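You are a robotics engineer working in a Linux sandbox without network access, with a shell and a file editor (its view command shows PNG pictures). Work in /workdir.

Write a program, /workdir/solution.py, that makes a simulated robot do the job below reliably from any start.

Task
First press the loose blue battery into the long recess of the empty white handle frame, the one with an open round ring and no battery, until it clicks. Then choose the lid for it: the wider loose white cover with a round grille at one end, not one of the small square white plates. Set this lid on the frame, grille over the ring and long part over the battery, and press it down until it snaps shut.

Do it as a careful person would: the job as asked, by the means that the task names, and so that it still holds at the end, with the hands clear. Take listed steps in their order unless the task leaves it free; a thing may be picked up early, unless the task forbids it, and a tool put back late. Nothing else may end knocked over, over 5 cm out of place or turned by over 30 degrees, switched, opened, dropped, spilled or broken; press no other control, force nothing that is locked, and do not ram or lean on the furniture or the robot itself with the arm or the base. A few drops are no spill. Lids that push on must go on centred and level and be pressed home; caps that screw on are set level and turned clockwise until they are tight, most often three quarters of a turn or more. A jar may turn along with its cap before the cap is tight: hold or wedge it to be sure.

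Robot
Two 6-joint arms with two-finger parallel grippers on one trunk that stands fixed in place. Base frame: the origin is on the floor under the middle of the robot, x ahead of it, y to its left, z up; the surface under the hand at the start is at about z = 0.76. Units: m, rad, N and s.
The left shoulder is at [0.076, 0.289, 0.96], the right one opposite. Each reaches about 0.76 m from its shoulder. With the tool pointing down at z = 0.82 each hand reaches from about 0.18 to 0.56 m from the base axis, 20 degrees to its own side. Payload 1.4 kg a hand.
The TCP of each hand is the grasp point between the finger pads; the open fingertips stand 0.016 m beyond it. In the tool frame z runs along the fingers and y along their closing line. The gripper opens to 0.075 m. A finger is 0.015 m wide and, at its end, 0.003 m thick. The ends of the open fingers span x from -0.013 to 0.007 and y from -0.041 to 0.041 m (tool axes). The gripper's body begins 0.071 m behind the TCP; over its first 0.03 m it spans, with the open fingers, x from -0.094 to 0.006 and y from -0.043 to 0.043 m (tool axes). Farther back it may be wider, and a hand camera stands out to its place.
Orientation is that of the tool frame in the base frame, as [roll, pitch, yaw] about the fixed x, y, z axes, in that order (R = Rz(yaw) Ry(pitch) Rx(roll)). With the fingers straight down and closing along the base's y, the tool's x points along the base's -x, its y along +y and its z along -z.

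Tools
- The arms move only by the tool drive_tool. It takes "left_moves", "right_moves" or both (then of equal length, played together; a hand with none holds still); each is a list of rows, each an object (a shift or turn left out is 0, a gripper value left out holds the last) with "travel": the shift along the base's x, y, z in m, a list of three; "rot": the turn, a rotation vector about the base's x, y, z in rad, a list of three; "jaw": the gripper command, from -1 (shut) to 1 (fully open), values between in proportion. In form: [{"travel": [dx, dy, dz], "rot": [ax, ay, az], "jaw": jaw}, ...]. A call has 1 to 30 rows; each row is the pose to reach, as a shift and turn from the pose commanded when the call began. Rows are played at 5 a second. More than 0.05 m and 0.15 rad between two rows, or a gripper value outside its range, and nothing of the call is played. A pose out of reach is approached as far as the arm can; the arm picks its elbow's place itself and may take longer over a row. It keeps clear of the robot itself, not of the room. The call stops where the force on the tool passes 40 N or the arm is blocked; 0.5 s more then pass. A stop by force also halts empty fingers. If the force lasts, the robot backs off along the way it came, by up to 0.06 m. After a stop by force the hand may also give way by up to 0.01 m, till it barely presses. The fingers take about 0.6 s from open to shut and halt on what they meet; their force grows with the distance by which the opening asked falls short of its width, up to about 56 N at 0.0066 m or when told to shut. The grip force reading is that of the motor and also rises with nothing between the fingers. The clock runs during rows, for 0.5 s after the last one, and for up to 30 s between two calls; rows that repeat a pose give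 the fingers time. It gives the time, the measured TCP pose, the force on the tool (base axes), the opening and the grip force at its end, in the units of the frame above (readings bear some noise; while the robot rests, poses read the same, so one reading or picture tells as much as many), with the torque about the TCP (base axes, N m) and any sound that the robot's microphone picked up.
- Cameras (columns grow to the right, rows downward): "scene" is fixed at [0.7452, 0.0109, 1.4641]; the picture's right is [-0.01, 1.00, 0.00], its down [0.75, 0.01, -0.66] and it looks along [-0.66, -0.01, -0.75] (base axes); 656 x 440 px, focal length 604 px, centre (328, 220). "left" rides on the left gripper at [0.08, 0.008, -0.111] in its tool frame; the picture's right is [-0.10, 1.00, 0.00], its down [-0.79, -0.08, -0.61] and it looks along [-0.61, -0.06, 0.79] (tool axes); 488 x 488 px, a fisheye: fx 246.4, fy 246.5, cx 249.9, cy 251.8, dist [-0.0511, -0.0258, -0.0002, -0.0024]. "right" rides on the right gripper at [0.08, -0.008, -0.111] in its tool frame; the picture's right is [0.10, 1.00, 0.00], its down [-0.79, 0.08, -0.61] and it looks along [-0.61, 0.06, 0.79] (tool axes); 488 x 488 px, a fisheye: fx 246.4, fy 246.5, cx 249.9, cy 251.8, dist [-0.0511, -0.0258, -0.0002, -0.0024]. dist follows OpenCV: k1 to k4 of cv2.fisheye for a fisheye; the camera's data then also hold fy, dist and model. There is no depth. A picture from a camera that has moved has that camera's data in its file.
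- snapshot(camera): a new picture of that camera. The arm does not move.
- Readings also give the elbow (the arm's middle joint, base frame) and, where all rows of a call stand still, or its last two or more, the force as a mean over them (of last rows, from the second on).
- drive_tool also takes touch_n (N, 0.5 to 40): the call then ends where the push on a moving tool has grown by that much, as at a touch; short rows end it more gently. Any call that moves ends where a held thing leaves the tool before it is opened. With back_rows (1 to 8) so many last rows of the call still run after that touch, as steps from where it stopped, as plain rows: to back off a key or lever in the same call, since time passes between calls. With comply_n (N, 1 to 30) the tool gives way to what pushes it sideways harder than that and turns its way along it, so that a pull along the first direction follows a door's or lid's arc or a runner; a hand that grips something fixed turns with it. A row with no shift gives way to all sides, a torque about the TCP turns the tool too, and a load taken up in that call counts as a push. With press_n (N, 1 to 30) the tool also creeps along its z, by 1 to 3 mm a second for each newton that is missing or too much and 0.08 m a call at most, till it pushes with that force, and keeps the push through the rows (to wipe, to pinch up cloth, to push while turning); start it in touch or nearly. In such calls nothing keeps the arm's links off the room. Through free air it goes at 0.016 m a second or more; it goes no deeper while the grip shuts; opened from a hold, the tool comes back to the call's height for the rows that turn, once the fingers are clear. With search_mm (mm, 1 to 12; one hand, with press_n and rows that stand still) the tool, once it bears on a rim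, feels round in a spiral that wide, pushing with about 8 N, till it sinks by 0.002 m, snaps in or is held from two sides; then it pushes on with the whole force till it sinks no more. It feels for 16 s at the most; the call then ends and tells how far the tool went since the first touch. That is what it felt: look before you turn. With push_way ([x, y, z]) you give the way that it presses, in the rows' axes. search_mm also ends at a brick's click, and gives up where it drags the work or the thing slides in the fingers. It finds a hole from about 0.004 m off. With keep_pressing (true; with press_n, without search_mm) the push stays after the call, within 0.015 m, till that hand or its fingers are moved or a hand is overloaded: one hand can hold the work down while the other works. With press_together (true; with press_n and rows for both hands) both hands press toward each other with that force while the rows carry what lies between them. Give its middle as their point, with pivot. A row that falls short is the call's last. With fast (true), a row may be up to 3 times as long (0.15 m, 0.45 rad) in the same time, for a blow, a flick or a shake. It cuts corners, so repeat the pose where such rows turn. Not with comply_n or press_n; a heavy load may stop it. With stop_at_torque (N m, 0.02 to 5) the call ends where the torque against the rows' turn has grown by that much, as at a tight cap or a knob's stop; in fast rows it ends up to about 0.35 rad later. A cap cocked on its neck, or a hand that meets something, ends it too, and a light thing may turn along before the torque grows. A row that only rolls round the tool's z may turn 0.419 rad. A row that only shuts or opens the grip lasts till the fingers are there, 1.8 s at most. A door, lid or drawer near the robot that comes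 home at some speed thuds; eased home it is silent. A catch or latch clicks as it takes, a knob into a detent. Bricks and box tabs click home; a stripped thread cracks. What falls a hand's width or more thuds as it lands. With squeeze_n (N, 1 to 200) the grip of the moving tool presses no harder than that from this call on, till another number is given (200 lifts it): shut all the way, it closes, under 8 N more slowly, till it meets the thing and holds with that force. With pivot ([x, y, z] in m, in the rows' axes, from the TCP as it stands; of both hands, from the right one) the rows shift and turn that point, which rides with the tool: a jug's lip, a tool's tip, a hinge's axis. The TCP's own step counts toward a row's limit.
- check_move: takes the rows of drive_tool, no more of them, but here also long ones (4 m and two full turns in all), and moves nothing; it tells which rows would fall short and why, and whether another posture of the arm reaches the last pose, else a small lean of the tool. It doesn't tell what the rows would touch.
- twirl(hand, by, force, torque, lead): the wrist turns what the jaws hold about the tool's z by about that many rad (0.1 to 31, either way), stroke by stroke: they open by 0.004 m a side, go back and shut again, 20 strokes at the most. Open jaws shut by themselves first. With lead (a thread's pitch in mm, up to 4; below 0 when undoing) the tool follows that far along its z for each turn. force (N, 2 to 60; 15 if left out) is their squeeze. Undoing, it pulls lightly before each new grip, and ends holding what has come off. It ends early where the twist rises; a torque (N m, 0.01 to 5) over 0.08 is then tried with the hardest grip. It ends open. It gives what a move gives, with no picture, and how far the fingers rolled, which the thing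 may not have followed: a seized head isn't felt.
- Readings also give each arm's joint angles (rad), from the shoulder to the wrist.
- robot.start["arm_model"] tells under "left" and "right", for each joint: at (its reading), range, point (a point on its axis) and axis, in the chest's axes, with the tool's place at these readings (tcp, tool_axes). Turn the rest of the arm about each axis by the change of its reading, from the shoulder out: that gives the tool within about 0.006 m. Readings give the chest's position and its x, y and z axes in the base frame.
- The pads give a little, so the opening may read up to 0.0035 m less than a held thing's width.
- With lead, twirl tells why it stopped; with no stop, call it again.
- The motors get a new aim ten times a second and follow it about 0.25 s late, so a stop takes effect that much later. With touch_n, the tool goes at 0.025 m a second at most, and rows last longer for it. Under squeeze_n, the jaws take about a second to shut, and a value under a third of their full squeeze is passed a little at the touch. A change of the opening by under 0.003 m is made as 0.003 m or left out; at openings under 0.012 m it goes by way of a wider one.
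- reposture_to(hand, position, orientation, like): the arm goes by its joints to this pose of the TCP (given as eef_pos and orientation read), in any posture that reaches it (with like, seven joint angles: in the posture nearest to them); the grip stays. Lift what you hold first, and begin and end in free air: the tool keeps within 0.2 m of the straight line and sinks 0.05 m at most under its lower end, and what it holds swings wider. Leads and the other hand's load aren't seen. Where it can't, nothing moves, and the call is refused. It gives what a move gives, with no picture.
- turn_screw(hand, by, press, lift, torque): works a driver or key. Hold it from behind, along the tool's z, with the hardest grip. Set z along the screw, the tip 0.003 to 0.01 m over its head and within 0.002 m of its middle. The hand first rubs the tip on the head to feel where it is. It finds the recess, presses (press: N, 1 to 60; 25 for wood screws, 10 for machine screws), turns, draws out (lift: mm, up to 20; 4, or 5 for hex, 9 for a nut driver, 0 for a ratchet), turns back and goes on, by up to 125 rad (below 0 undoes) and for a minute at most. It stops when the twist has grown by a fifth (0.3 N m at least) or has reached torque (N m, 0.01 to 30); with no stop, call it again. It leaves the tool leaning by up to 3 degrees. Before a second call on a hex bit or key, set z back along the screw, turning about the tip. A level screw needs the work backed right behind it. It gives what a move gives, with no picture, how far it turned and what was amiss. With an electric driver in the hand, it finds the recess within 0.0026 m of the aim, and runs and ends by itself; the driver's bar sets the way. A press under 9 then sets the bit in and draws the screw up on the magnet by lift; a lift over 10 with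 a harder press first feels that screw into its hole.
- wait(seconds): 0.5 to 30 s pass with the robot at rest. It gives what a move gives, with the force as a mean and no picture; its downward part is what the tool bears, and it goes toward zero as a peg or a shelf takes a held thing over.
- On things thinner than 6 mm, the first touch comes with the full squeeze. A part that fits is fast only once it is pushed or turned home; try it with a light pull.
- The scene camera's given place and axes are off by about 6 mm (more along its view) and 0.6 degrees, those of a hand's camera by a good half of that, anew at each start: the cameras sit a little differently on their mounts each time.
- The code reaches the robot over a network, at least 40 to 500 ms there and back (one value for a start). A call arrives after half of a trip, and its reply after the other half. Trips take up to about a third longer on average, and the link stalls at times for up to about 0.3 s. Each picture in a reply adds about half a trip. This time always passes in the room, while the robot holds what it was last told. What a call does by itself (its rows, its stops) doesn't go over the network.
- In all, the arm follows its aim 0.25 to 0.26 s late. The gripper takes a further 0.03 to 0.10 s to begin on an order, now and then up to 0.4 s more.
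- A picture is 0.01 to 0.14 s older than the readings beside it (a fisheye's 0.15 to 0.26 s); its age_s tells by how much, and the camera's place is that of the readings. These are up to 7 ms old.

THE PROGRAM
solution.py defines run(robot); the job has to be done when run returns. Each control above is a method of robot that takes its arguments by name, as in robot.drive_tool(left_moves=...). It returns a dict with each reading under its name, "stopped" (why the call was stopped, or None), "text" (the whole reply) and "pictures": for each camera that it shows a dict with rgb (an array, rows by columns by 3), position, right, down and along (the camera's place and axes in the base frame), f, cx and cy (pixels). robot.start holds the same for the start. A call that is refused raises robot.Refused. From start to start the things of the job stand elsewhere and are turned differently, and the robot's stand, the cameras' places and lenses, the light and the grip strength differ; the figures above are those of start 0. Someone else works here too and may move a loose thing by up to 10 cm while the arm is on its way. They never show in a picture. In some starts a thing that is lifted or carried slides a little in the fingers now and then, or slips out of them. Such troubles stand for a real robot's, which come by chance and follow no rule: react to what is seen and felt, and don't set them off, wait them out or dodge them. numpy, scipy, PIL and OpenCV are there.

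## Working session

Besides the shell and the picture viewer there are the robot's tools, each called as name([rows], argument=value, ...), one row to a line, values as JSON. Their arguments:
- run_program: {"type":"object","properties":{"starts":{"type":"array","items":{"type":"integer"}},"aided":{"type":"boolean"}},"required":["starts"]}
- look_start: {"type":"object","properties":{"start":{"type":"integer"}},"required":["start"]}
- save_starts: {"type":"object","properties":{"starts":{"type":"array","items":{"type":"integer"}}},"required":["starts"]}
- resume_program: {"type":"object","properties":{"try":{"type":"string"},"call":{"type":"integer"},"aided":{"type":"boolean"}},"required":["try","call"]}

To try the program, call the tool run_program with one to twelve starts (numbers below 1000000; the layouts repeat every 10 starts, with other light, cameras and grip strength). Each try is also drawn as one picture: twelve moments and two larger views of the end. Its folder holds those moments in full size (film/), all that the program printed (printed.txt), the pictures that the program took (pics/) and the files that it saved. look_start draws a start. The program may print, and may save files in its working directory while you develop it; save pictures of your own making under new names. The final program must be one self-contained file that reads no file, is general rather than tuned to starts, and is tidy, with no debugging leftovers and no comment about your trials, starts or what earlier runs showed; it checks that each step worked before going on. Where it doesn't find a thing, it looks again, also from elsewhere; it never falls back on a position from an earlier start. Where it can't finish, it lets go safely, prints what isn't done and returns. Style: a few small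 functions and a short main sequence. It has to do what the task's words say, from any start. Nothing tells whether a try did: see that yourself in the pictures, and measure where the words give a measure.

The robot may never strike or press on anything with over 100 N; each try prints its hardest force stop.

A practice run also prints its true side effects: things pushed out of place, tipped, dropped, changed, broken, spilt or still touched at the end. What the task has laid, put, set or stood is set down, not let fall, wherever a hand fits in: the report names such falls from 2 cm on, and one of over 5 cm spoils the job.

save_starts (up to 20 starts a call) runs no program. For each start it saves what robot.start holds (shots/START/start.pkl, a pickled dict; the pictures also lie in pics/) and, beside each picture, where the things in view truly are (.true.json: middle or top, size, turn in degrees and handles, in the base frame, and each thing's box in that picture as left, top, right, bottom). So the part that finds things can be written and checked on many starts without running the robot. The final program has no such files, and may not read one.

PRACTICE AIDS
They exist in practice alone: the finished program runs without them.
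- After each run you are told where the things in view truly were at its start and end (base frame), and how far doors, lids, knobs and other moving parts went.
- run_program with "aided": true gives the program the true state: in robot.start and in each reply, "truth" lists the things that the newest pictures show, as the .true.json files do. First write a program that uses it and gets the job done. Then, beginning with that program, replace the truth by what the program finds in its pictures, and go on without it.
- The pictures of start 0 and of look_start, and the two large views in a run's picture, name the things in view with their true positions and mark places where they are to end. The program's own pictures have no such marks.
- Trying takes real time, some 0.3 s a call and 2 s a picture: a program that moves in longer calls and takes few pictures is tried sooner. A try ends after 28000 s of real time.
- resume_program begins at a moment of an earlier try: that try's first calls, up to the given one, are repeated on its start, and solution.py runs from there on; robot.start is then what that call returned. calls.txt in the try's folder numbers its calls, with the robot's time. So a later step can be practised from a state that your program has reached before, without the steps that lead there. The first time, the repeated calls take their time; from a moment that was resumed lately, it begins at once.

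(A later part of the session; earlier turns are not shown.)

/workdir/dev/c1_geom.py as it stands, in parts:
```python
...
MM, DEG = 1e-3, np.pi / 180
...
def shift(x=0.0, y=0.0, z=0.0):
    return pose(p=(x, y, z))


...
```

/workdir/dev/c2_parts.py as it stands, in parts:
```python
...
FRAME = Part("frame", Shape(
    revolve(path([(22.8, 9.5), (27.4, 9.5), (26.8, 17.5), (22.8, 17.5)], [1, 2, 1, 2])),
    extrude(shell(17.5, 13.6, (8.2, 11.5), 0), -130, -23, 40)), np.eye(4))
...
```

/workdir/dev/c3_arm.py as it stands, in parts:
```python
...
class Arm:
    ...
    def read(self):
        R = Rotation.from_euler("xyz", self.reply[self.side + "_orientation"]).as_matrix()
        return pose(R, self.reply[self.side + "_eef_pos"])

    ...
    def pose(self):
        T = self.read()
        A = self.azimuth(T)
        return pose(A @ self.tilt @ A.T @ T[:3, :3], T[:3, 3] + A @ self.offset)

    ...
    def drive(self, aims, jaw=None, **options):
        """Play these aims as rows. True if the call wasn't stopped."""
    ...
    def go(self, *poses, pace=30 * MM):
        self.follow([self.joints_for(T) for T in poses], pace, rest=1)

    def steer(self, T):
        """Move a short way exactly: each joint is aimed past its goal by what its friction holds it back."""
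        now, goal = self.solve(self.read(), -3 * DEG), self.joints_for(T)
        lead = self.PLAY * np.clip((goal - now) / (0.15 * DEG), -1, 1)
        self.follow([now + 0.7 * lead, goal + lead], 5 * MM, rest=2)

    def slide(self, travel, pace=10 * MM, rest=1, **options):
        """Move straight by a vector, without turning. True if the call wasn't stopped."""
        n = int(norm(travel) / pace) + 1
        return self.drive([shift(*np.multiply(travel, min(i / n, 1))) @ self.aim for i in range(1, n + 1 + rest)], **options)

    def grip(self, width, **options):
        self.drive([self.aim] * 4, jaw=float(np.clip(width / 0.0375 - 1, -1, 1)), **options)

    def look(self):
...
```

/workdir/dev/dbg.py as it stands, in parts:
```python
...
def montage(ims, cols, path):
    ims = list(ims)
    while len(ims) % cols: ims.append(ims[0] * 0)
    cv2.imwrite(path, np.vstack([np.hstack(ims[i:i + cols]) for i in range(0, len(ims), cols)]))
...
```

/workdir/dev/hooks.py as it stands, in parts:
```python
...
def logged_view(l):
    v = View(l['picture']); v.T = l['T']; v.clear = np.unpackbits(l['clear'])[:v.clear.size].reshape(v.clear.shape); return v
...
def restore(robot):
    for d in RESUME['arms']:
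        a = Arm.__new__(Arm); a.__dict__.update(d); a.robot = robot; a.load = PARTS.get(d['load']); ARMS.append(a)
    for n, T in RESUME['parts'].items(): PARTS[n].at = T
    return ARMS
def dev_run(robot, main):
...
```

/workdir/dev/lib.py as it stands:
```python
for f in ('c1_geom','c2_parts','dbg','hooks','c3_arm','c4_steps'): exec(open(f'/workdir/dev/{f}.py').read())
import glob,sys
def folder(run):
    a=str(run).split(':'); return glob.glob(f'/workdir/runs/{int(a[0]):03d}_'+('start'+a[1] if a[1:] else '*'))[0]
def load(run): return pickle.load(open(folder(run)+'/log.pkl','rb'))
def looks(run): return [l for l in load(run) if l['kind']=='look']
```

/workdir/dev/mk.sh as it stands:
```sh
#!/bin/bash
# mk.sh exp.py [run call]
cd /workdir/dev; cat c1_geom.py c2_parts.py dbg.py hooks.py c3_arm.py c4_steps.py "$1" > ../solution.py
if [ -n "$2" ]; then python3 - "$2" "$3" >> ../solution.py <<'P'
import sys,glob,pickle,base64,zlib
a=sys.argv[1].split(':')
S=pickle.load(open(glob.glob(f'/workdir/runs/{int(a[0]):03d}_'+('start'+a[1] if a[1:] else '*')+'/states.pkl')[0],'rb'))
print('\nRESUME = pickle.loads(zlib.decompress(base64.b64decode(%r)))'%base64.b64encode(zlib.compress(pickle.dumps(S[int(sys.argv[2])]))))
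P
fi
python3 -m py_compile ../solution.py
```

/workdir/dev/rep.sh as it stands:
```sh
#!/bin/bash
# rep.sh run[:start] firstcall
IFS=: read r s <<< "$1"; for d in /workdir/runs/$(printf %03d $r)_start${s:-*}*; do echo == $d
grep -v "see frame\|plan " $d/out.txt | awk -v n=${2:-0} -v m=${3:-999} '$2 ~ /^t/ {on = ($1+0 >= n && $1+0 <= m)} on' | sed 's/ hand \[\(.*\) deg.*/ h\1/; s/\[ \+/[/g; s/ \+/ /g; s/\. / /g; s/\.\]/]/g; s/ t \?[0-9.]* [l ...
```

View /workdir/start0/pics/000_scene.png

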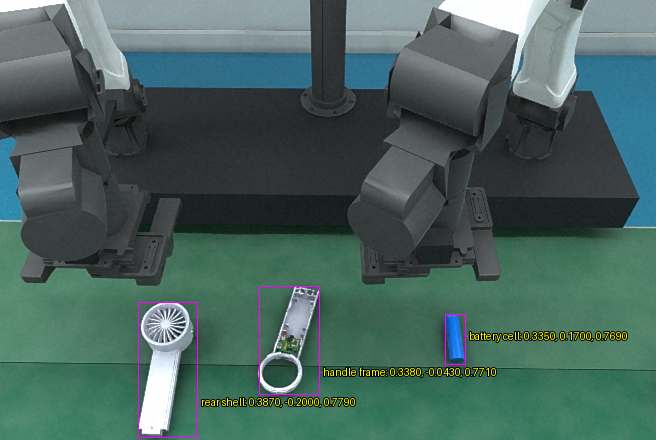

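```bash
cd /workdir; ls runs; ls runs/021*; ls runs/021*/film; NOB=1 dev/rep.sh 21 60 100; ls shots | head -30; cat shots/0/pics/*scene*.true.json | head -c 3500
```

```text
002_start4
003_start3
004_start8
005_start3
006_start3
007_start4
008_start4
009_start4
010_start13
010_start4
011_start14
012_start14
013_start14
014_start14
015_start14
016_start14
017_start14
018_start13
019_start10
019_start13
019_start14
020_start10
020_start13
020_start14
020_start17
021_start13
022_start13
023_start13
024_start13
calls.txt
film
film.png
log.pkl
out.txt
pics
printed.txt
solution.py
states.pkl
00_0s.png
01_12s.png
02_27s.png
03_38s.png
04_48s.png
05_60s.png
06_71s.png
07_83s.png
08_96s.png
09_107s.png
10_120s.png
11_122s.png
== /workdir/runs/021_start13

 60 off[-0 0 4] F[-1 0 2] w53.6 F[322 3] 180
 62 off[-3 -1 -4] F[-0 0 -2] w53.6 F[322 3] 180
 64 off[-1 2 3] F[-1 -3 -0] w58.3 F[322 3] 180 r[-51.5 -1 55 ] y-1 t1 z29 rel [-0.2 -2.6 44.0 | 0.3 -0.8 -0.5] h 2.9 2.8 35.2 | 0.1 -0.6 -89.7
 66 off[-1 -0 -6] F[2 4 -1] w58.7 F[322 3] 180 r[-49.5 2 50 ] y-1 t1 z25 rel [0.6 1.4 40.7 | -0.5 -0.9 0.3] h 2.9 2.2 34.8 | 0.5 -0.3 -89.9
 68 off[1 -0 5] F[-0 -2 2] w58.7 F[322 3] 180 r[-49.5 2 45 ] y-1 t1 z21 rel [0.2 2.8 38.9 | -1.2 -0.7 -0.2] h 3.0 1.6 34.7 | 1.3 0.5 -89.7
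 70 off[-0 -1 3] F[-2 -4 1] w58.7 F[322 8] 180 r[-49.5 3 36 ] y-1 t2 z11 rel [-0.7 2.1 22.5 | -0.6 0.1 -0.1] h 2.9 2.2 35.4 | 1.6 0.2 -89.4
 72 off[-0 -1 2] F[-2 -5 -0] w58.7 F[322 3] 180 r[-47.5 -3 37 ] y-1 t2 z12 rel [2.3 -2.7 28.2 | 0.6 -0.4 -0.1] h 2.9 1.9 34.9 | 1.1 0.2 -89.5
 74 off[-3 0 -4] F[2 3 -1] w58.7 F[322 3] 180 r[-46.5 -1 30 ] y0 t2 z4 rel [3.1 -1.1 21.1 | -0.4 0.3 0.1] h 2.7 2.3 35.5 | 1.7 0.3 -89.2
 76 off[-1 1 4] F[-4 -2 0] w58.7 F[322 3] 180 r[-49.5 0 29 ] y0 t2 z3 rel [0.4 1.0 21.7 | -0.1 0.2 0.3] h 2.8 2.0 35.3 | 1.7 0.2 -89.5
 78 off[-0 -0 7] F[-3 -3 3] w58.7 F[322 4] 180 r[-49.5 0 25 ] y-1 t2 z0 rel [1.3 -0.2 17.7 | -1.0 -0.0 0.1] h 2.9 2.0 35.3 | 2.2 0.8 -89.4
 80 off[-0 -0 12] F[-3 -3 4] w58.7 F[322 4] 180 r[-49.5 0 25 ] y-1 t2 z0
 81 off[-0 -0 17] F[-3 -4 8] w58.7 F[323 5] 179 r[-49.5 0 25 ] y0 t2 z0
 82 off[-0 -1 22] F[-1 -2 9] w58.7 F[323 5] 179 r[-49.5 1 24 ] y0 t0 z0
 83 off[-0 -1 28] F[-2 -2 11] w58.7 F[323 5] 179 r[-49.5 1 24 ] y0 t0 z0
 84 off[-1 -1 34] F[-2 -0 13] w58.7 F[323 5] 179 r[-49.5 1 24 ] y0 t0 z0
 85 off[-0 -1 39] F[-4 -5 16] w58.7 F[323 5] 179 r[-49.5 1 24 ] y0 t0 z0
 86 off[-1 -1 45] F[-3 -2 19] w58.7 F[323 5] 179 r[-49.5 1 24 ] y0 t0 z0
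 87 off[-1 -1 50] F[-4 -3 21] w58.7 F[323 5] 179 r[-49.5 1 24 ] y0 t1 z0
SNAP False
 89 off[-0 1 4] F[1 1 2] w58.7 F[323 5] 179 r[-49.5 1 25 ] y0 t1 z0
 90 off[-0 1 4] F[-1 -0 2] w74.5 F[323 5] 179 r[-50.5 0 24 ] y0 t0 z-1
 91 off[-1 -2 -8] F[-0 -0 -2] w74.5 F[323 5] 179 r[-50.5 0 24 ] y0 t0 z-1

0
1
10
11
12
13
14
15
16
17
18
19
2
3
4
5
6
7
8
9
{"time_s": 0.0, "things": [{"name": "handle frame", "centre": [0.338, -0.043, 0.771], "size": [0.054, 0.157, 0.021], "yaw": -103.0, "tilt": 0, "foot_top_z": [0.76, 0.781], "box": [259, 286, 319, 394]}, {"name": "rear shell", "centre": [0.387, -0.2, 0.779], "size": [0.062, 0.16, 0.048], "yaw": 90.0, "tilt": 6, "foot_top_z": [0.746, 0.811], "box": [138, 302, 197, 437]}, {"name": "battery cell", "centre": [0.335, 0.17, 0.769], "size": [0.018, 0.065, 0.018], "yaw": 90.0, "tilt": 0, "foot_top_z": [0.76, 0.778], "box": [445, 314, 465, 364]}, {"name": "screw tray", "centre": [0.619, 0.028, 0.773], "size": [0.082, 0.114, 0.027], "yaw": 94.0, "tilt": 0, "foot_top_z": [0.76, 0.787]}, {"name": "screw tray", "centre": [0.638, 0.115, 0.773], "size": [0.082, 0.114, 0.027], "yaw": 96.0, "tilt": 0, "foot_top_z": [0.76, 0.787]}, {"name": "fan rotor", "centre": [0.588, -0.422, 0.793], "moves": "turns", "axis": [0.0, 0.0, 1.0], "pivot": [0.588, -0.422, 0.79], "now": 0.0, "shut_open": [0.0, 360.0]}, {"name": "motor housing", "centre": [0.588, -0.422, 0.773], "size": [0.059, 0.059, 0.026], "yaw": -135.0, "tilt": 0, "foot_top_z": [0.76, 0.786]}, {"name": "driver bit", "centre": [0.623, 0.315, 0.778], "moves": "turns", "axis": [0.95, 0.32, 0.0], "pivot": [0.617, 0.312, 0.778], "now": 0.0, "shut_open": [0.0, 360.0]}, {"name": "vane wheel", "centre": [0.438, 0.47, 0.783], "moves": "turns", "axis": [0.0, 0.0, 1.0], "pivot": [0.438, 0.47, 0.782], "now": 0.0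, "shut_open": [0.0, 360.0]}]}
```

View /workdir/runs/021_start13/film.png

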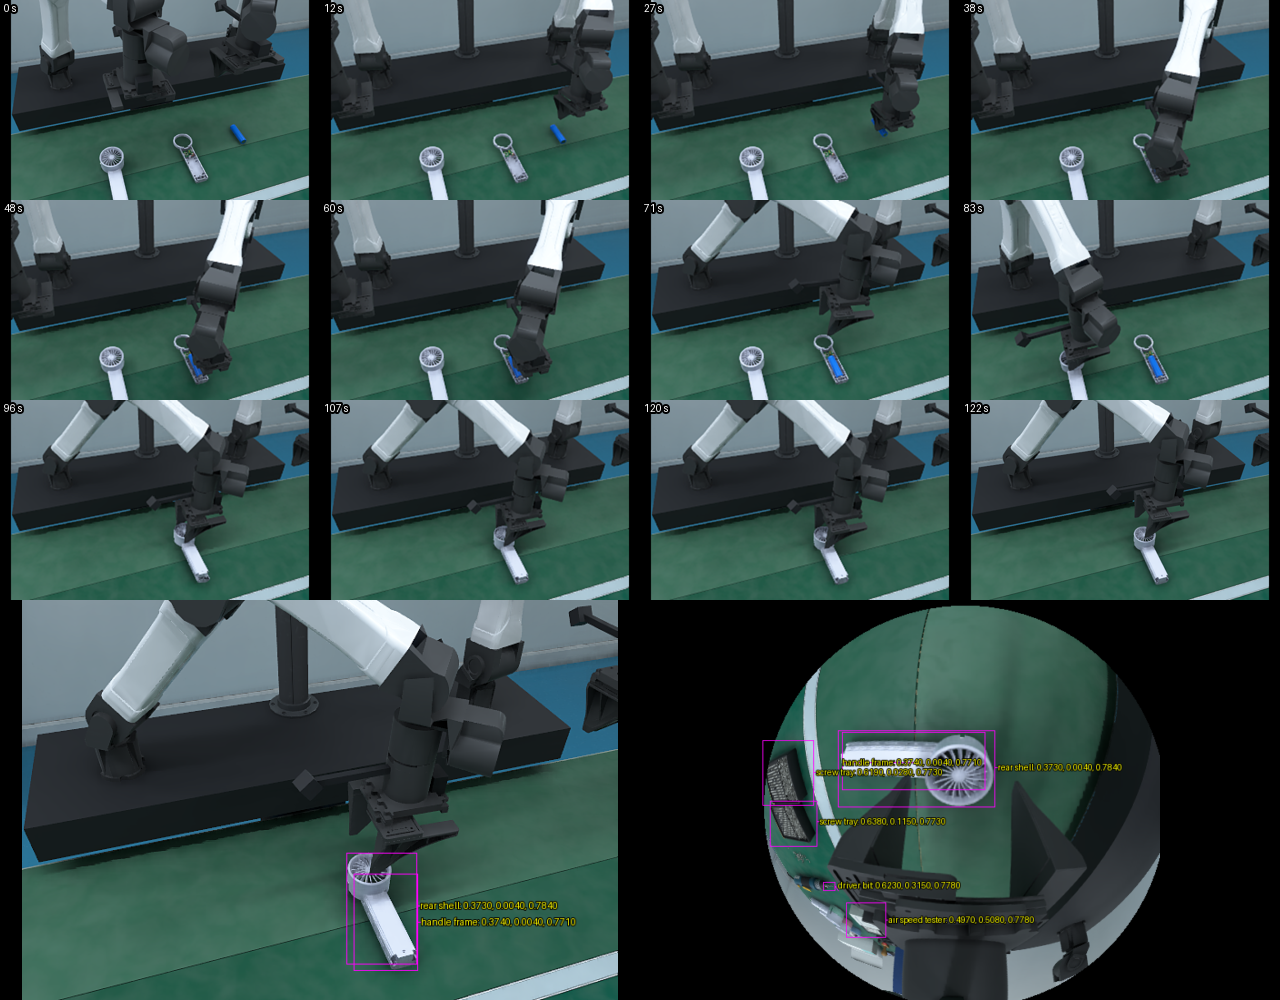

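```bash
cd /workdir; cat runs/021_start13/printed.txt; tail -12 runs/021_start13/calls.txt | cut -c1-200; ls runs/021_start13/pics | tail -20; python3 - <<'P'
exec(open('/workdir/dev/lib.py').read())
L=load(21)
d=[l for l in L if l['kind']=='drive']
for l in d[-1:]:
    print(l['reply']['text'])
    for t in l['reply']['truth']: print(t)
for l in d:
    if l['reply'].get('heard'): print(l['reply']['heard'], l['reply']['text'][:900])
P
```

```text
SNAP True
SNAP False

82 108.3 s drive_tool
83 109.7 s drive_tool
84 111.1 s drive_tool
85 112.5 s drive_tool
86 113.9 s drive_tool
87 115.3 s drive_tool
88 115.4 s snapshot
89 118.8 s drive_tool
90 120.4 s drive_tool
91 121.6 s drive_tool
92 121.7 s snapshot
93 121.8 s snapshot
082_right.json
082_right.png
084_right.json
084_right.png
087_right.json
087_right.png
089_right.json
089_right.png
091_right.json
091_right.png
094_right.json
094_right.png
096_right.json
096_right.png
107_right.json
107_right.png
112_right.json
112_right.png
113_scene.json
113_scene.png
clock: 121.6
left_eef_pos: [0.2693, 0.3594, 0.9474]
left_orientation: [-3.103, 0.019, 3.141]
left_contact_force: [2.4, 0.7, -0.4]
left_wrist_torque: [0.06, 0.0, 0.0]
left_grip_width: 0.0101
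left_finger_force: 0.1
left_joint angles: [-0.257, -0.044, 0.0, 1.997, 1.182, 1.529, -0.258]
left_elbow: [0.0681, 0.3021, 1.224]
right_eef_pos: [0.3129, 0.0074, 0.8539]
right_orientation: [-3.138, 0.021, -1.594]
right_contact_force: [-0.2, -0.5, -2.2]
right_wrist_torque: [0.02, -0.04, 0.08]
right_grip_width: 0.0745
right_finger_force: 0.0
right_joint angles: [0.941, 0.682, 0.0, 1.41, 1.03, 1.562, -0.606]
right_elbow: [0.1699, -0.149, 1.165]
right joints allow a turn about the tool's z of: [2.793, -1.396]
chest position: [-0.0, -0.0, 0.9599]
chest axes: [[1.0, 0.0, 0.0], [0.0, 1.0, 0.0], [0.0, 0.0, 1.0]]
{'name': 'handle frame', 'centre': [0.374, 0.004, 0.771], 'size': [0.054, 0.157, 0.021], 'yaw': 89.0, 'tilt': 0, 'foot_top_z': [0.76, 0.781]}
{'name': 'rear shell', 'centre': [0.373, 0.004, 0.784], 'size': [0.062, 0.16, 0.048], 'yaw': 89.0, 'tilt': 0, 'foot_top_z': [0.759, 0.808]}
{'name': 'battery cell', 'centre': [0.409, 0.003, 0.771], 'size': [0.018, 0.065, 0.018], 'yaw': 88.0, 'tilt': 13, 'foot_top_z': [0.76, 0.782]}
{'name': 'screw tray', 'centre': [0.619, 0.028, 0.773], 'size': [0.082, 0.114, 0.027], 'yaw': 94.0, 'tilt': 0, 'foot_top_z': [0.76, 0.787]}
{'name': 'air speed tester', 'centre': [0.497, 0.508, 0.778], 'size': [0.166, 0.207, 0.036], 'yaw': 90.0, 'tilt': 0, 'foot_top_z': [0.76, 0.796]}
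{'name': 'screw tray', 'centre': [0.638, 0.115, 0.773], 'size': [0.082, 0.114, 0.027], 'yaw': 96.0, 'tilt': 0, 'foot_top_z': [0.76, 0.787]}
{'name': 'driver bit', 'centre': [0.623, 0.315, 0.778], 'moves': 'turns', 'axis': [0.95, 0.32, 0.0], 'pivot': [0.617, 0.312, 0.778], 'now': 0.0, 'shut_open': [0.0, 360.0]}
snap clock: 58.1
left_eef_pos: [0.4099, 0.0022, 0.7953]
left_orientation: [-3.082, 0.099, 3.039]
left_contact_force: [-0.8, 0.5, 7.9]
left_mean force: [-1.66, 0.98, 8.58]
left_wrist_torque: [0.07, 0.02, 0.04]
left_grip_width: 0.0104
left_finger_force: 0.9
left_joint angles: [0.654, 0.918, 0.0, 1.223, 0.883, 1.573, 0.548]
left_elbow: [0.242, 0.16, 1.12]
right_eef_pos: [0.2705, -0.361, 0.9485]
right_orientation: [-3.14, -0.003, 3.14]
right_contact_force: [2.0, -0.5, 0.1]
right_mean force: [1.71, -0.21, 0.12]
right_wrist_torque: [-0.03, -0.01, 0.0]
right_grip_width: 0.0749
right_finger_force: 0.1
right_joint angles: [-0.234, -0.026, 0.0, 1.977, 1.194, 1.574, -0.232]
right_elbow: [0.0729, -0.303, 1.224]
left joints allow a turn about the tool's z of: [2.618, -1.396]
chest position: [-0.0001, -0.0, 0.9599]
chest axes: [[1.0, 0.0, 0.0001], [0.0, 1.0, 0.0], [-0.0001, 0.0, 1.0]]
heard: snap
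```

```bash
cd /workdir; python3 - <<'P'
exec(open('/workdir/dev/lib.py').read())
Ls=looks(21); print(len(Ls))
ims=[]
for i in (-12,-10,-8,-6,-4,-1):
    v=logged_view(Ls[i]); im=cv2.resize(v.rgb[60:300,60:380,::-1].astype(np.uint8),None,fx=2,fy=2,interpolation=cv2.INTER_CUBIC)
    ims.append(im)
montage(ims,3,'pics/m0.png')
P
ls runs/022*/pics runs/023*/pics runs/024*/pics; cat runs/02[234]*/out.txt | cut -c1-200
```

```text
33
runs/022_start13/pics:
113_right.json
113_right.png
118_right.json
118_right.png
120_right.json
120_right.png
122_right.json
122_right.png
124_right.json
124_right.png
143_right.json
143_right.png
145_right.json
145_right.png
148_right.json
148_right.png
149_scene.json
149_scene.png

runs/023_start13/pics:
149_right.json
149_right.png
154_right.json
154_right.png
160_right.json
160_right.png
162_right.json
162_right.png
163_scene.json
163_scene.png

runs/024_start13/pics:
114_right.json
114_right.png
118_right.json
118_right.png
133_right.json
133_right.png
148_right.json
148_right.png
162_right.json
162_right.png
165_right.json
165_right.png
166_scene.json
166_scene.png
 93 t123.5 r p[315.  13. 856.] off[-1. -2. -6.] F[ 2.  2. -0.] w12.2   F[323.   5.] 179 r[-50.5   0.   24. ] y0 t0 z-1 b[-86.5   0.4  11. ] y-1 t13 z0
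 94 t125.1 r p[381.  17. 853.] off[0. 3. 3.] F[-5. -5. -1.] w12.2   F[323.   5.] 179 r[-50.5   0.   24. ] y0 t0 z-1 b[-86.5   0.4  11. ] y-1 t13 z0
 95 t127.7 r p[379.  15. 815.] off[-2. -0. -5.] F[ 4.  3. -1.] w12.2   F[323.   5.] 179 r[-50.5   0.   24. ] y0 t0 z-1 b[-86.5   0.4  11. ] y-1 t13 z0
 97 t130.4 r p[386.  14. 832.] off[ 0. -1.  2.] F[-4. -5.  0.] w12.2   F[323.   5.] 179 r[-50.5   0.   24. ] y0 t0 z-1 b[-86.5   0.4  11. ] y-1 t13 z0
 99 t132.7 r p[388.  11. 809.] off[-4.  1.  3.] F[-4. -4.  1.] w12.2   F[323.   5.] 179 r[-50.5   0.   24. ] y0 t0 z-1 b[-86.5   0.4  11. ] y-1 t13 z0
101 t134.4 r p[390.  13. 804.] off[-1.  1.  7.] F[-4. -4.  1.] w12.2   F[323.   5.] 179 b[-86.5   0.4  11. ] y-1 t13 z0 r[-50.5   0.   24. ] y0 t0 z-1
103 t135.9 r p[390.  13. 803.] off[-0.  1. 12.] F[-1. -1.  4.] w12.2   F[323.   5.] 179 b[-86.5   0.4  11. ] y-1 t13 z0 r[-50.5   0.   24. ] y0 t1 z-1
104 t137.3 r p[390.  13. 803.] off[-0.  1. 18.] F[-0. -0.  6.] w12.2   F[323.   5.] 179 b[-86.5   0.4  11. ] y-1 t13 z0 r[-50.5   0.   24. ] y0 t1 z-1
105 t138.7 r p[390.  13. 802.] off[-0.  1. 23.] F[2. 3. 9.] w12.2   F[323.   5.] 179 b[-86.5   0.4  11. ] y-1 t13 z0 r[-50.5   0.   24. ] y0 t1 z-1
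106 t140.0 r p[391.  13. 802.] off[-0.  1. 29.] F[-2. -1. 10.] w12.2   F[323.   5.] 179 b[-86.5   0.4  11. ] y-1 t13 z0 r[-51.5   0.   24. ] y0 t1 z-1
107 t141.4 r p[391.  13. 801.] off[ 0.  1. 34.] F[ 1.  3. 12.] w12.2   F[324.   5.] 179 b[-86.5   0.4  11. ] y-1 t13 z0 r[-50.5   0.   24. ] y0 t1 z-1
108 t142.9 r p[391.  13. 801.] off[ 0.  1. 40.] F[ 1.  3. 15.] w12.2   F[324.   5.] 179 b[-86.5   0.4  11. ] y-1 t13 z0 r[-50.5   0.   23. ] y0 t1 z-1
109 t144.6 r p[391.  13. 800.] off[ 0.  1. 45.] F[-2. -0. 15.] w12.2   F[324.   4.] 179 b[-86.5  -0.6  11. ] y-1 t13 z0 r[-50.5  -1.   23. ] y0 t1 z-1
110 t145.9 r p[391.  13. 800.] off[ 0.  1. 51.] F[-4. -2. 17.] w12.2   F[325.   4.] 179 b[-86.5  -0.6  11. ] y-1 t13 z0 r[-50.5  -1.   23. ] y0 t1 z-1
111 t147.3 r p[391.  13. 799.] off[ 0.  1. 57.] F[-6. -4. 18.] w12.2   F[325.   4.] 179 b[-86.5  -0.6  11. ] y-1 t13 z0 r[-50.5  -1.   23. ] y0 t1 z-1
112 t148.7 r p[391.  13. 798.] off[ 1.  2. 62.] F[-3. -1. 22.] w12.2   F[325.   4.] 179 b[-86.5  -0.6  11. ] y-1 t13 z0 r[-50.5  -1.   23. ] y0 t1 z-2
113 t150.1 r p[392.  13. 798.] off[ 1.  2. 67.] F[-2.  1. 24.] w12.2   F[325.   4.] 179 b[-86.5  -0.6  11. ] y-1 t13 z0 r[-50.5  -1.   23. ] y0 t1 z-2
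114 t151.5 r p[391.  13. 798.] off[ 1.  2. 73.] F[-3. -1. 26.] w12.2   F[326.   4.] 179 b[-85.5  -0.6  11. ] y-1 t13 z0 r[-50.5  -1.   23. ] y0 t1 z-2
115 t152.8 r p[392.  13. 797.] off[ 1.  2. 79.] F[-5. -2. 26.] w12.2   F[326.   4.] 179 b[-86.5  -0.6  11. ] y-1 t13 z0 r[-50.5  -1.   23. ] y0 t1 z-2
116 t154.2 r p[392.  14. 797.] off[ 1.  2. 84.] F[-6. -3. 30.] w12.6   F[326.   4.] 179 b[-86.5  -0.6  11. ] y-1 t13 z0 r[-50.5  -1.   23. ] y0 t1 z-2
117 t155.6 r p[392.  13. 795.] off[ 1.  2. 89.] F[-5. -2. 31.] w12.6   F[326.   4.] 179 b[-86.5  -0.6  11. ] y-1 t13 z0 r[-50.5  -1.   23. ] y0 t1 z-2
SNAP False
119 t157.5 r p[388.   9. 826.] off[ -3.  -4. -10.] F[ 0.  1. -2.] w12.2   F[326.   4.] 179 r[-50.5   0.   24. ] y0 t0 z-1 b[-86.5  -0.6  11. ] y-1 t13 z0
121 t160.2 r p[380.  14. 815.] off[-1. -1. -5.] F[ 5.  4. -1.] w12.2   F[326.   4.] 179 r[-50.5   0.   24. ] y0 t0 z-1 b[-86.5  -0.6  11. ] y-1 t13 z0
123 t162.8 r p[351.  15. 863.] off[ 0. -1.  3.] F[-3. -4. -0.] w12.2   F[326.   4.] 179 r[-50.5   0.   24. ] y0 t0 z-1
124 t164.6 r p[352.  16. 864.] off[ 1. -0.  4.] F[-4. -4. -0.] w74.9   F[326.   4.] 179 r[-50.5   0.   24. ] y0 t0 z-1
125 t165.7 r p[322.  15. 829.] off[ 1. -2. -4.] F[ 4.  5. -0.] w74.9   F[326.   4.] 179 r[-50.5   0.   24. ] y0 t0 z-1
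lid l0.73 #0 [   1.9   -0.7    5.7 mm |   1.3   1.5   0.2 deg]
127 t168.4 r p[325.  15. 811.] off[2. 2. 3.] F[-1.  1.  1.] w74.9   F[326.   4.] 179 r[-50.5   0.   24. ] y0 t0 z-1
128 t170.0 r p[324.  14. 811.] off[1. 1. 3.] F[-2. -2.  2.] w62.6   F[327.   5.] 179 r[-50.5   1.   24. ] y0 t0 z-1
129 t171.6 r p[323.  14. 811.] off[1. 1. 3.] F[1. 2. 0.] w58.7   F[328.   5.] 179 r[-49.5   1.   24. ] y0 t0 z0
130 t173.4 r p[323.  15. 817.] off[-2. -1. -7.] F[ 2.  2. -2.] w58.7   F[328.   4.] 179 r[-50.5  -1.   30. ] y0 t0 z5
132 t175.1 r p[321.  13. 822.] off[-3. -4. -9.] F[ 0.  0. -2.] w58.7   F[328.   4.] 179 r[-48.5   1.1  34. ] y0 t0 z10
 93 t123.5 r p[314.  14. 856.] off[-2. -2. -6.] F[ 1.  1. -1.] w0.0   F[323.   5.] 179 r[-50.5   0.   24. ] y0 t0 z-1
 94 t125.1 r p[381.  17. 853.] off[1. 3. 3.] F[-5. -5.  0.] w0.0   F[323.   5.] 179 r[-50.5   0.   24. ] y0 t0 z-1
 95 t126.1 r p[386.  19. 836.] off[0. 4. 6.] F[3. 3. 1.] w0.0   F[323.   5.] 179 r[-50.5   0.   24. ] y0 t0 z-1
 97 t127.4 r p[371.  11. 812.] off[-0. -2. -6.] F[ 4.  4. -1.] w0.0   F[323.   5.] 179 r[-50.5   0.   24. ] y0 t0 z-1
 98 t129.4 r p[371.  15. 804.] off[2. 2. 5.] F[ 1. -1.  2.] w0.0   F[323.   5.] 179 r[-50.5   0.   24. ] y0 t1 z-1
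 99 t131.4 r p[372.  15. 803.] off[ 3.  2. 16.] F[3. 4. 7.] w0.0   F[323.   5.] 179 r[-50.5   0.   24. ] y0 t1 z-1
100 t133.4 r p[372.  14. 802.] off[ 3.  1. 27.] F[ 2.  3. 10.] w0.0   F[323.   5.] 179 r[-50.5   0.   24. ] y0 t1 z-1
101 t135.3 r p[373.  14. 801.] off[ 3.  1. 38.] F[ 1.  2. 15.] w0.0   F[323.   5.] 179 r[-50.5   0.   23. ] y0 t1 z-1
102 t137.3 r p[372.  14. 800.] off[ 3.  1. 49.] F[-2. -1. 18.] w0.0   F[324.   5.] 179 r[-50.5   0.   23. ] y0 t1 z-1
103 t139.3 r p[373.  14. 799.] off[ 4.  1. 60.] F[-5. -5. 20.] w0.0   F[324.   5.] 179 r[-50.5   0.   23. ] y0 t1 z-1
104 t141.3 r p[373.  14. 798.] off[ 4.  1. 71.] F[-4. -1. 26.] w0.0   F[324.   5.] 179 r[-50.5   0.   23. ] y0 t1 z-2
105 t143.3 r p[373.  15. 797.] off[ 4.  1. 82.] F[-4. -2. 30.] w0.0   F[325.   5.] 179 r[-50.5   0.   23. ] y0 t1 z-2
106 t145.2 r p[372.  13. 792.] off[ 3.  0. 89.] F[-7. -3. 32.] w0.0   F[325.   5.] 179 r[-50.5   0.   23. ] y0 t1 z-2
107 t146.8 r p[365.   3. 802.] off[ -4. -10. 111.] F[-1. -0.  5.] w0.0  ['stops so far: 1', 'stopped in row 5 (right hand): the arm  F[325.   5.] 179 r[-50.5   1.   24. ] y0 t1 z-1
SNAP -50 False [-1.1, -0.5, 4.9] stopped in row 5 (right hand): the arm was blocked (hand on something outside); the commanded pose is now the measured one
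109 t147.9 r p[374.  15. 801.] off[  3.   1. -20.] F[ 2.  1. -2.] w0.0  ['stops so far: 1'] F[325.  29.] 169 r[-50.3  -0.8  24. ] y0 t1 z-1
110 t149.5 r p[439.  24. 812.] off[ 8. 12. -6.] F[-10.  -9.  -0.] w0.0  ['stops so far: 1'] F[325.  29.] 169 r[-50.3  -0.8  24. ] y0 t0 z-1
111 t152.3 r p[444.  31. 804.] off[15. 23.  8.] F[-2. -0.  4.] w0.0  ['stops so far: 1'] F[325.  29.] 169 r[-50.5   0.2  24. ] y0 t1 z-1
112 t154.3 r p[444.  31. 802.] off[16. 23. 19.] F[-1.  1.  8.] w0.0  ['stops so far: 1'] F[325.  29.] 169 r[-50.5   0.2  24. ] y0 t1 z-2
113 t156.3 r p[445.  31. 801.] off[16. 23. 30.] F[-1.  0. 12.] w0.0  ['stops so far: 1'] F[326.  29.] 169 r[-50.5   0.2  24. ] y-1 t1 z-2
114 t158.2 r p[445.  31. 800.] off[16. 22. 41.] F[-5. -3. 15.] w0.0  ['stops so far: 1'] F[326.  28.] 169 r[-50.3  -0.8  24. ] y-1 t1 z-2
115 t160.2 r p[446.  31. 799.] off[17. 23. 52.] F[ 0.  3. 18.] w0.0  ['stops so far: 1'] F[327.  28.] 169 r[-50.5   0.2  24. ] y-1 t1 z-2
116 t162.2 r p[446.  31. 798.] off[18. 23. 63.] F[-6. -4. 20.] w0.0  ['stops so far: 1'] F[328.  28.] 169 r[-50.5   0.2  24. ] y-1 t2 z-2
117 t164.2 r p[448.  32. 797.] off[19. 23. 74.] F[-4.  1. 25.] w0.0  ['stops so far: 1'] F[329.  28.] 169 r[-50.3  -0.8  24. ] y-1 t2 z-2
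118 t166.2 r p[449.  32. 796.] off[20. 24. 85.] F[-6. -2. 29.] w0.0  ['stops so far: 1'] F[330.  28.] 169 r[-51.3  -1.   24. ] y0 t2 z-3
119 t168.2 r p[449.  32. 792.] off[21. 23. 93.] F[-6. -1. 30.] w0.0  ['stops so far: 1'] F[332.  28.] 169 r[-50.3  -0.8  24. ] y0 t2 z-3
120 t169.4 r p[445.  25. 803.] off[ 16.  16. 115.] F[-2. -1.  4.] w0.0  ['stops so far: 2', 'stopped in row 4 (right hand): the arm  F[333.  29.] 169 r[-50.5   0.2  24. ] y-1 t1 z-2
SNAP -110 False [-2.4, -1.2, 4.5] stopped in row 4 (right hand): the arm was blocked (hand on something outside); the commanded pose is now the measured one
122 t170.8 r p[437.  20. 805.] off[  6.   8. -16.] F[ 4.  4. -1.] w0.0  ['stops so far: 2'] F[333.  28.] 169 r[-50.5   0.2  24. ] y-1 t1 z-1
123 t172.2 r p[408.  18. 805.] off[ 11.   5. -13.] F[5. 4. 1.] w0.0  ['stops so far: 2'] F[329.  29.] 168 r[-50.5   0.2  24. ] y0 t1 z-1
124 t174.8 r p[408.  18. 803.] off[15.  8.  7.] F[4. 2. 6.] w0.0  ['stops so far: 2'] F[329.  29.] 168 r[-50.5   0.2  24. ] y0 t1 z-2
125 t176.7 r p[408.  19. 802.] off[15.  8. 18.] F[ 3.  4. 11.] w0.0  ['stops so far: 2'] F[329.  29.] 168 r[-50.5   0.2  24. ] y0 t1 z-2
126 t178.7 r p[407.  19. 801.] off[15.  9. 29.] F[ 0. -0. 13.] w0.0  ['stops so far: 2'] F[330.  29.] 168 r[-49.3  -0.6  24. ] y0 t1 z-2
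127 t180.7 r p[408.  19. 800.] off[16.  8. 40.] F[-4. -3. 17.] w0.0  ['stops so far: 2'] F[330.  29.] 168 r[-49.3  -0.6  24. ] y0 t1 z-2
128 t182.7 r p[408.  19. 799.] off[16.  8. 51.] F[-3. -2. 20.] w0.0  ['stops so far: 2'] F[330.  30.] 168 r[-50.5   0.2  23. ] y0 t1 z-2
129 t184.7 r p[409.  18. 798.] off[17.  8. 62.] F[-6. -4. 24.] w0.0  ['stops so far: 2'] F[331.  30.] 168 r[-49.5   0.4  23. ] y0 t1 z-2
130 t186.7 r p[410.  19. 797.] off[18.  8. 73.] F[-6. -5. 28.] w0.0  ['stops so far: 2'] F[331.  30.] 168 r[-50.5   0.2  23. ] y0 t1 z-2
131 t188.6 r p[410.  19. 793.] off[18.  8. 81.] F[-5. -3. 29.] w0.0  ['stops so far: 2'] F[331.  29.] 169 r[-50.3  -0.8  23. ] y-1 t1 z-2
132 t190.2 r p[407.  11. 801.] off[ 14.   1. 101.] F[-1. -1.  3.] w0.0  ['stops so far: 3', 'stopped in row 6 (right hand): the arm  F[331.  30.] 169 r[-50.3  -0.8  24. ] y0 t1 z-1
SNAP -75 False [-1.4, -0.9, 3.4] stopped in row 6 (right hand): the arm was blocked (hand on something outside); the commanded pose is now the measured one
134 t191.3 r p[398.  14. 802.] off[  2.   1. -19.] F[ 4.  5. -0.] w0.0  ['stops so far: 3'] F[332.  29.] 172 r[-50.5   0.1  24. ] y0 t1 z-1
135 t193.7 r p[389.  17. 808.] off[  8.   2. -12.] F[ 0. -2.  1.] w0.0  ['stops so far: 3'] F[332.  34.] 170 r[-49.5   0.3  24. ] y1 t1 z-1
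```

View /workdir/pics/m0.png

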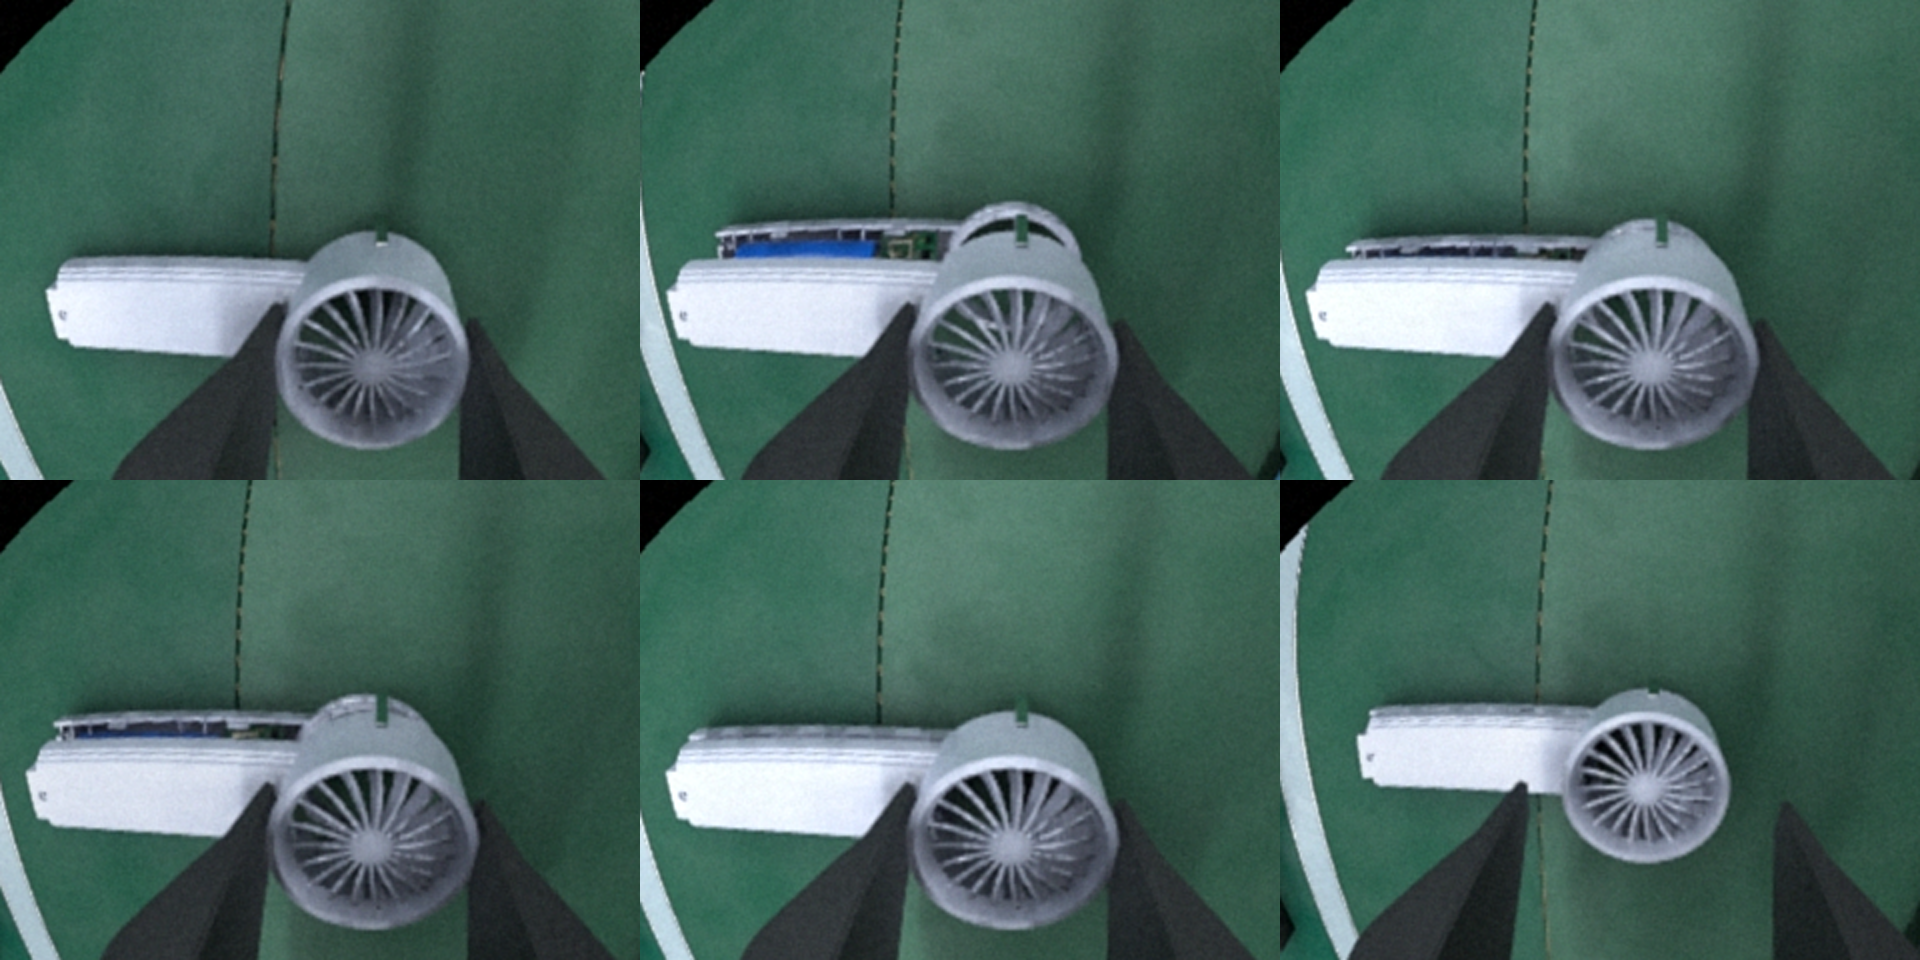

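```bash
cd /workdir; cat > dev/e15.py <<'E'


def run(robot):
    dev_run(robot, main)

def main(robot):
    arms = restore(robot); arm = arms[1]
    F = FRAME.at
    hand = pose((inv(F) @ arm.pose())[:3, :3])
    arm.grip(0.0)
    top = lambda x, h: F @ shift(x * MM, 0, h * MM) @ hand @ shift(0.002, 0, -0.016)
    for x, h in (0, 48), (-45, 29):
        arm.go(top(x, 70))
        arm.go(top(x, h + 12))
        arm.steer(top(x, h - 2))
        for n in 15, 30, 30:
            arm.drive([arm.aim] * 20, press_n=n)
            print(arm.reply['text'].split('chest axes')[1][45:], arm.reply.get('right_mean force'))
            if arm.snapped: break
        print('SNAP', x, arm.snapped, arm.reply['right_contact_force'], arm.stop); arm.look()
        arm.slide([0, 0, 0.03]); arm.slide([0, 0, 0.03])
        if arm.snapped: break
E
bash dev/mk.sh e15.py 21 92
```

```text
(no output)
```

resume_program(try="021_start13", call=92, aided=true)

```text
start 13: the program ran to its end; ended at 169 s after 20 calls; force stops 0; side effects: shell is still touched; picture: runs/025_start13/film.png
truly, at the start (base frame, m): handle frame middle [0.369, 0.003, 0.771], turned 90.0 degrees; rear shell middle [0.387, -0.2, 0.779], turned 90.0 degrees; battery cell middle [0.335, 0.17, 0.769], turned 90.0 degrees; screw tray middle [0.619, 0.028, 0.773], turned 94.0 degrees; screw tray middle [0.638, 0.115, 0.773], turned 96.0 degrees; driver bit middle [0.623, 0.315, 0.778], turned to 0.0 degrees (shut 0.0, open 360.0); vane wheel middle [0.438, 0.47, 0.783], turned to 0.0 degrees (shut 0.0, open 360.0); fan rotor middle [0.588, -0.422, 0.793], turned to 0.0 degrees (shut 0.0, open 360.0); motor housing middle [0.588, -0.422, 0.773], turned -135.0 degrees
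truly, at the end (base frame, m): handle frame middle [0.38, 0.003, 0.77], turned 89.0 degrees; rear shell middle [0.379, 0.002, 0.784], turned 89.0 degrees; vane wheel middle [0.438, 0.47, 0.783], turned to 0.0 degrees (shut 0.0, open 360.0); small screw middle [0.61, 0.028, 0.78], turned 135.0 degrees; small screw middle [0.609, 0.033, 0.78], turned 126.0 degrees; small screw middle [0.609, 0.038, 0.78], turned 125.0 degrees; screw tray middle [0.619, 0.028, 0.773], turned 94.0 degrees; small screw middle [0.614, 0.039, 0.78], turned 166.0 degrees; small screw middle [0.614, 0.044, 0.78], turned 148.0 degrees; screw tray middle [0.638, 0.115, 0.773], turned 96.0 degrees; air speed tester middle [0.497, 0.508, 0.778], turned 90.0 degrees; driver bit middle [0.623, 0.315, 0.778], turned to 0.0 degrees (shut 0.0, open 360.0); fan rotor middle [0.745, -0.123, 0.793], turned to 0.0 degrees (shut 0.0, open 360.0); motor housing middle [0.745, -0.123, 0.773], turned 142.0 degrees
truly, parts that move: driver bit turns from 0 (shut) to 360 (open) degrees: 0 at the start, 0 to 0 on the way, 0 at the end; vane wheel turns from 0 (shut) to 360 (open) degrees: 0 at the start, 0 to 0 on the way, 0 at the end; fan rotor turns from 0 (shut) to 360 (open) degrees: 0 at the start, 0 to 0 on the way, 0 at the end
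SNAP 0 False [-5.5, -0.7, 30.8] None
SNAP -45 False [-7.8, 0.4, 31.7] None
```

```bash
cd /workdir; cat runs/025*/out.txt | cut -c1-250
```

```text
 93 t123.7 r p[314.  14. 856.] off[-2. -2. -6.] F[ 1.  1. -1.] w0.0   F[323.   5.] 179 r[-50.5   0.   24. ] y0 t0 z-1
 94 t124.7 r p[319.  15. 850.] off[-2. -0.  4.] F[-2. -1.  1.] w0.0   F[323.   5.] 179 r[-50.5   0.   24. ] y0 t0 z-1
 95 t125.7 r p[321.  18. 842.] off[-0.  3.  6.] F[ 0. -1.  2.] w0.0   F[323.   5.] 179 r[-50.5   0.   24. ] y0 t0 z-1
 96 t127.9 r p[321.  16. 825.] off[0. 3. 9.] F[-1. -2.  3.] w0.0   F[323.   5.] 179 r[-50.5   0.   24. ] y0 t0 z0
 97 t132.5 r p[322.  17. 823.] off[1. 4. 7.] F[-1.  1. 17.] w0.0 {'press_n': 15}  F[323.   5.] 179 r[-50.5   0.   24. ] y0 t0 z-1
002, 0.0, 1.0]] [-0.52, 0.69, 14.03]
 98 t137.2 r p[321.  17. 819.] off[-0.  0. -4.] F[-6. -2. 30.] w0.0 {'press_n': 30}  F[324.   5.] 179 r[-50.5   0.   24. ] y0 t0 z-1
004, 0.0, 1.0]] [-4.23, -2.05, 27.08]
 99 t141.8 r p[321.  16. 818.] off[ 0. -1. -1.] F[-6. -1. 31.] w0.0 {'press_n': 30}  F[324.   5.] 179 r[-50.5   0.   24. ] y0 t0 z-1
004, 0.0, 1.0]] [-4.34, -1.42, 30.5]
SNAP 0 False [-5.5, -0.7, 30.8] None
101 t143.5 r p[322.  17. 822.] off[  1.   1. -26.] F[-2. -0. 21.] w0.0   F[325.   5.] 179 r[-50.5   0.   24. ] y0 t0 z-1
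102 t145.1 r p[322.  17. 824.] off[  1.   1. -54.] F[-3.  0.  8.] w0.0   F[325.   5.] 179 r[-49.5   0.   24. ] y0 t0 z0
103 t146.3 r p[329.  14. 821.] off[-37.   0. -25.] F[-10.  -1.  19.] w0.0   F[325.   5.] 179 r[-50.5   0.   24. ] y0 t0 z-1
104 t147.4 r p[329.  14. 819.] off[-36.   0.   2.] F[-10.  -1.  30.] w0.0   F[325.   5.] 179 r[-50.5   0.   23. ] y0 t0 z-1
105 t151.8 r p[329.  13. 814.] off[-37.   3.  17.] F[-8.  0. 35.] w0.0   F[326.   4.] 179 r[-50.5   0.   23. ] y0 t0 z-1
106 t156.3 r p[331.  14. 821.] off[-35.   3.  24.] F[-5.  2. 19.] w0.0 {'press_n': 15}  F[327.   4.] 179 r[-50.5   0.   24. ] y0 t0 z-1
003, 0.0, 1.0]] [-6.37, 1.62, 22.41]
107 t160.9 r p[332.  14. 819.] off[ 0.  0. -2.] F[-8.  0. 30.] w0.0 {'press_n': 30}  F[327.   4.] 179 r[-50.5   0.   24. ] y0 t0 z-1
005, 0.0, 1.0]] [-6.1, 1.38, 27.62]
108 t165.5 r p[332.  14. 818.] off[ 1. -0. -0.] F[-8.  0. 32.] w0.0 {'press_n': 30}  F[328.   4.] 179 r[-50.5   0.   23. ] y0 t0 z-1
005, 0.0, 1.0]] [-7.13, -0.08, 30.82]
SNAP -45 False [-7.8, 0.4, 31.7] None
110 t167.2 r p[333.  13. 821.] off[  1.  -0. -28.] F[-7.  0. 20.] w0.0   F[329.   4.] 179 r[-50.5   1.   24. ] y0 t0 z-1
111 t168.8 r p[333.  13. 823.] off[  1.  -1. -55.] F[-3.  4. 12.] w0.0   F[329.   4.] 179 r[-50.5   1.   24. ] y0 t0 z-1
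```

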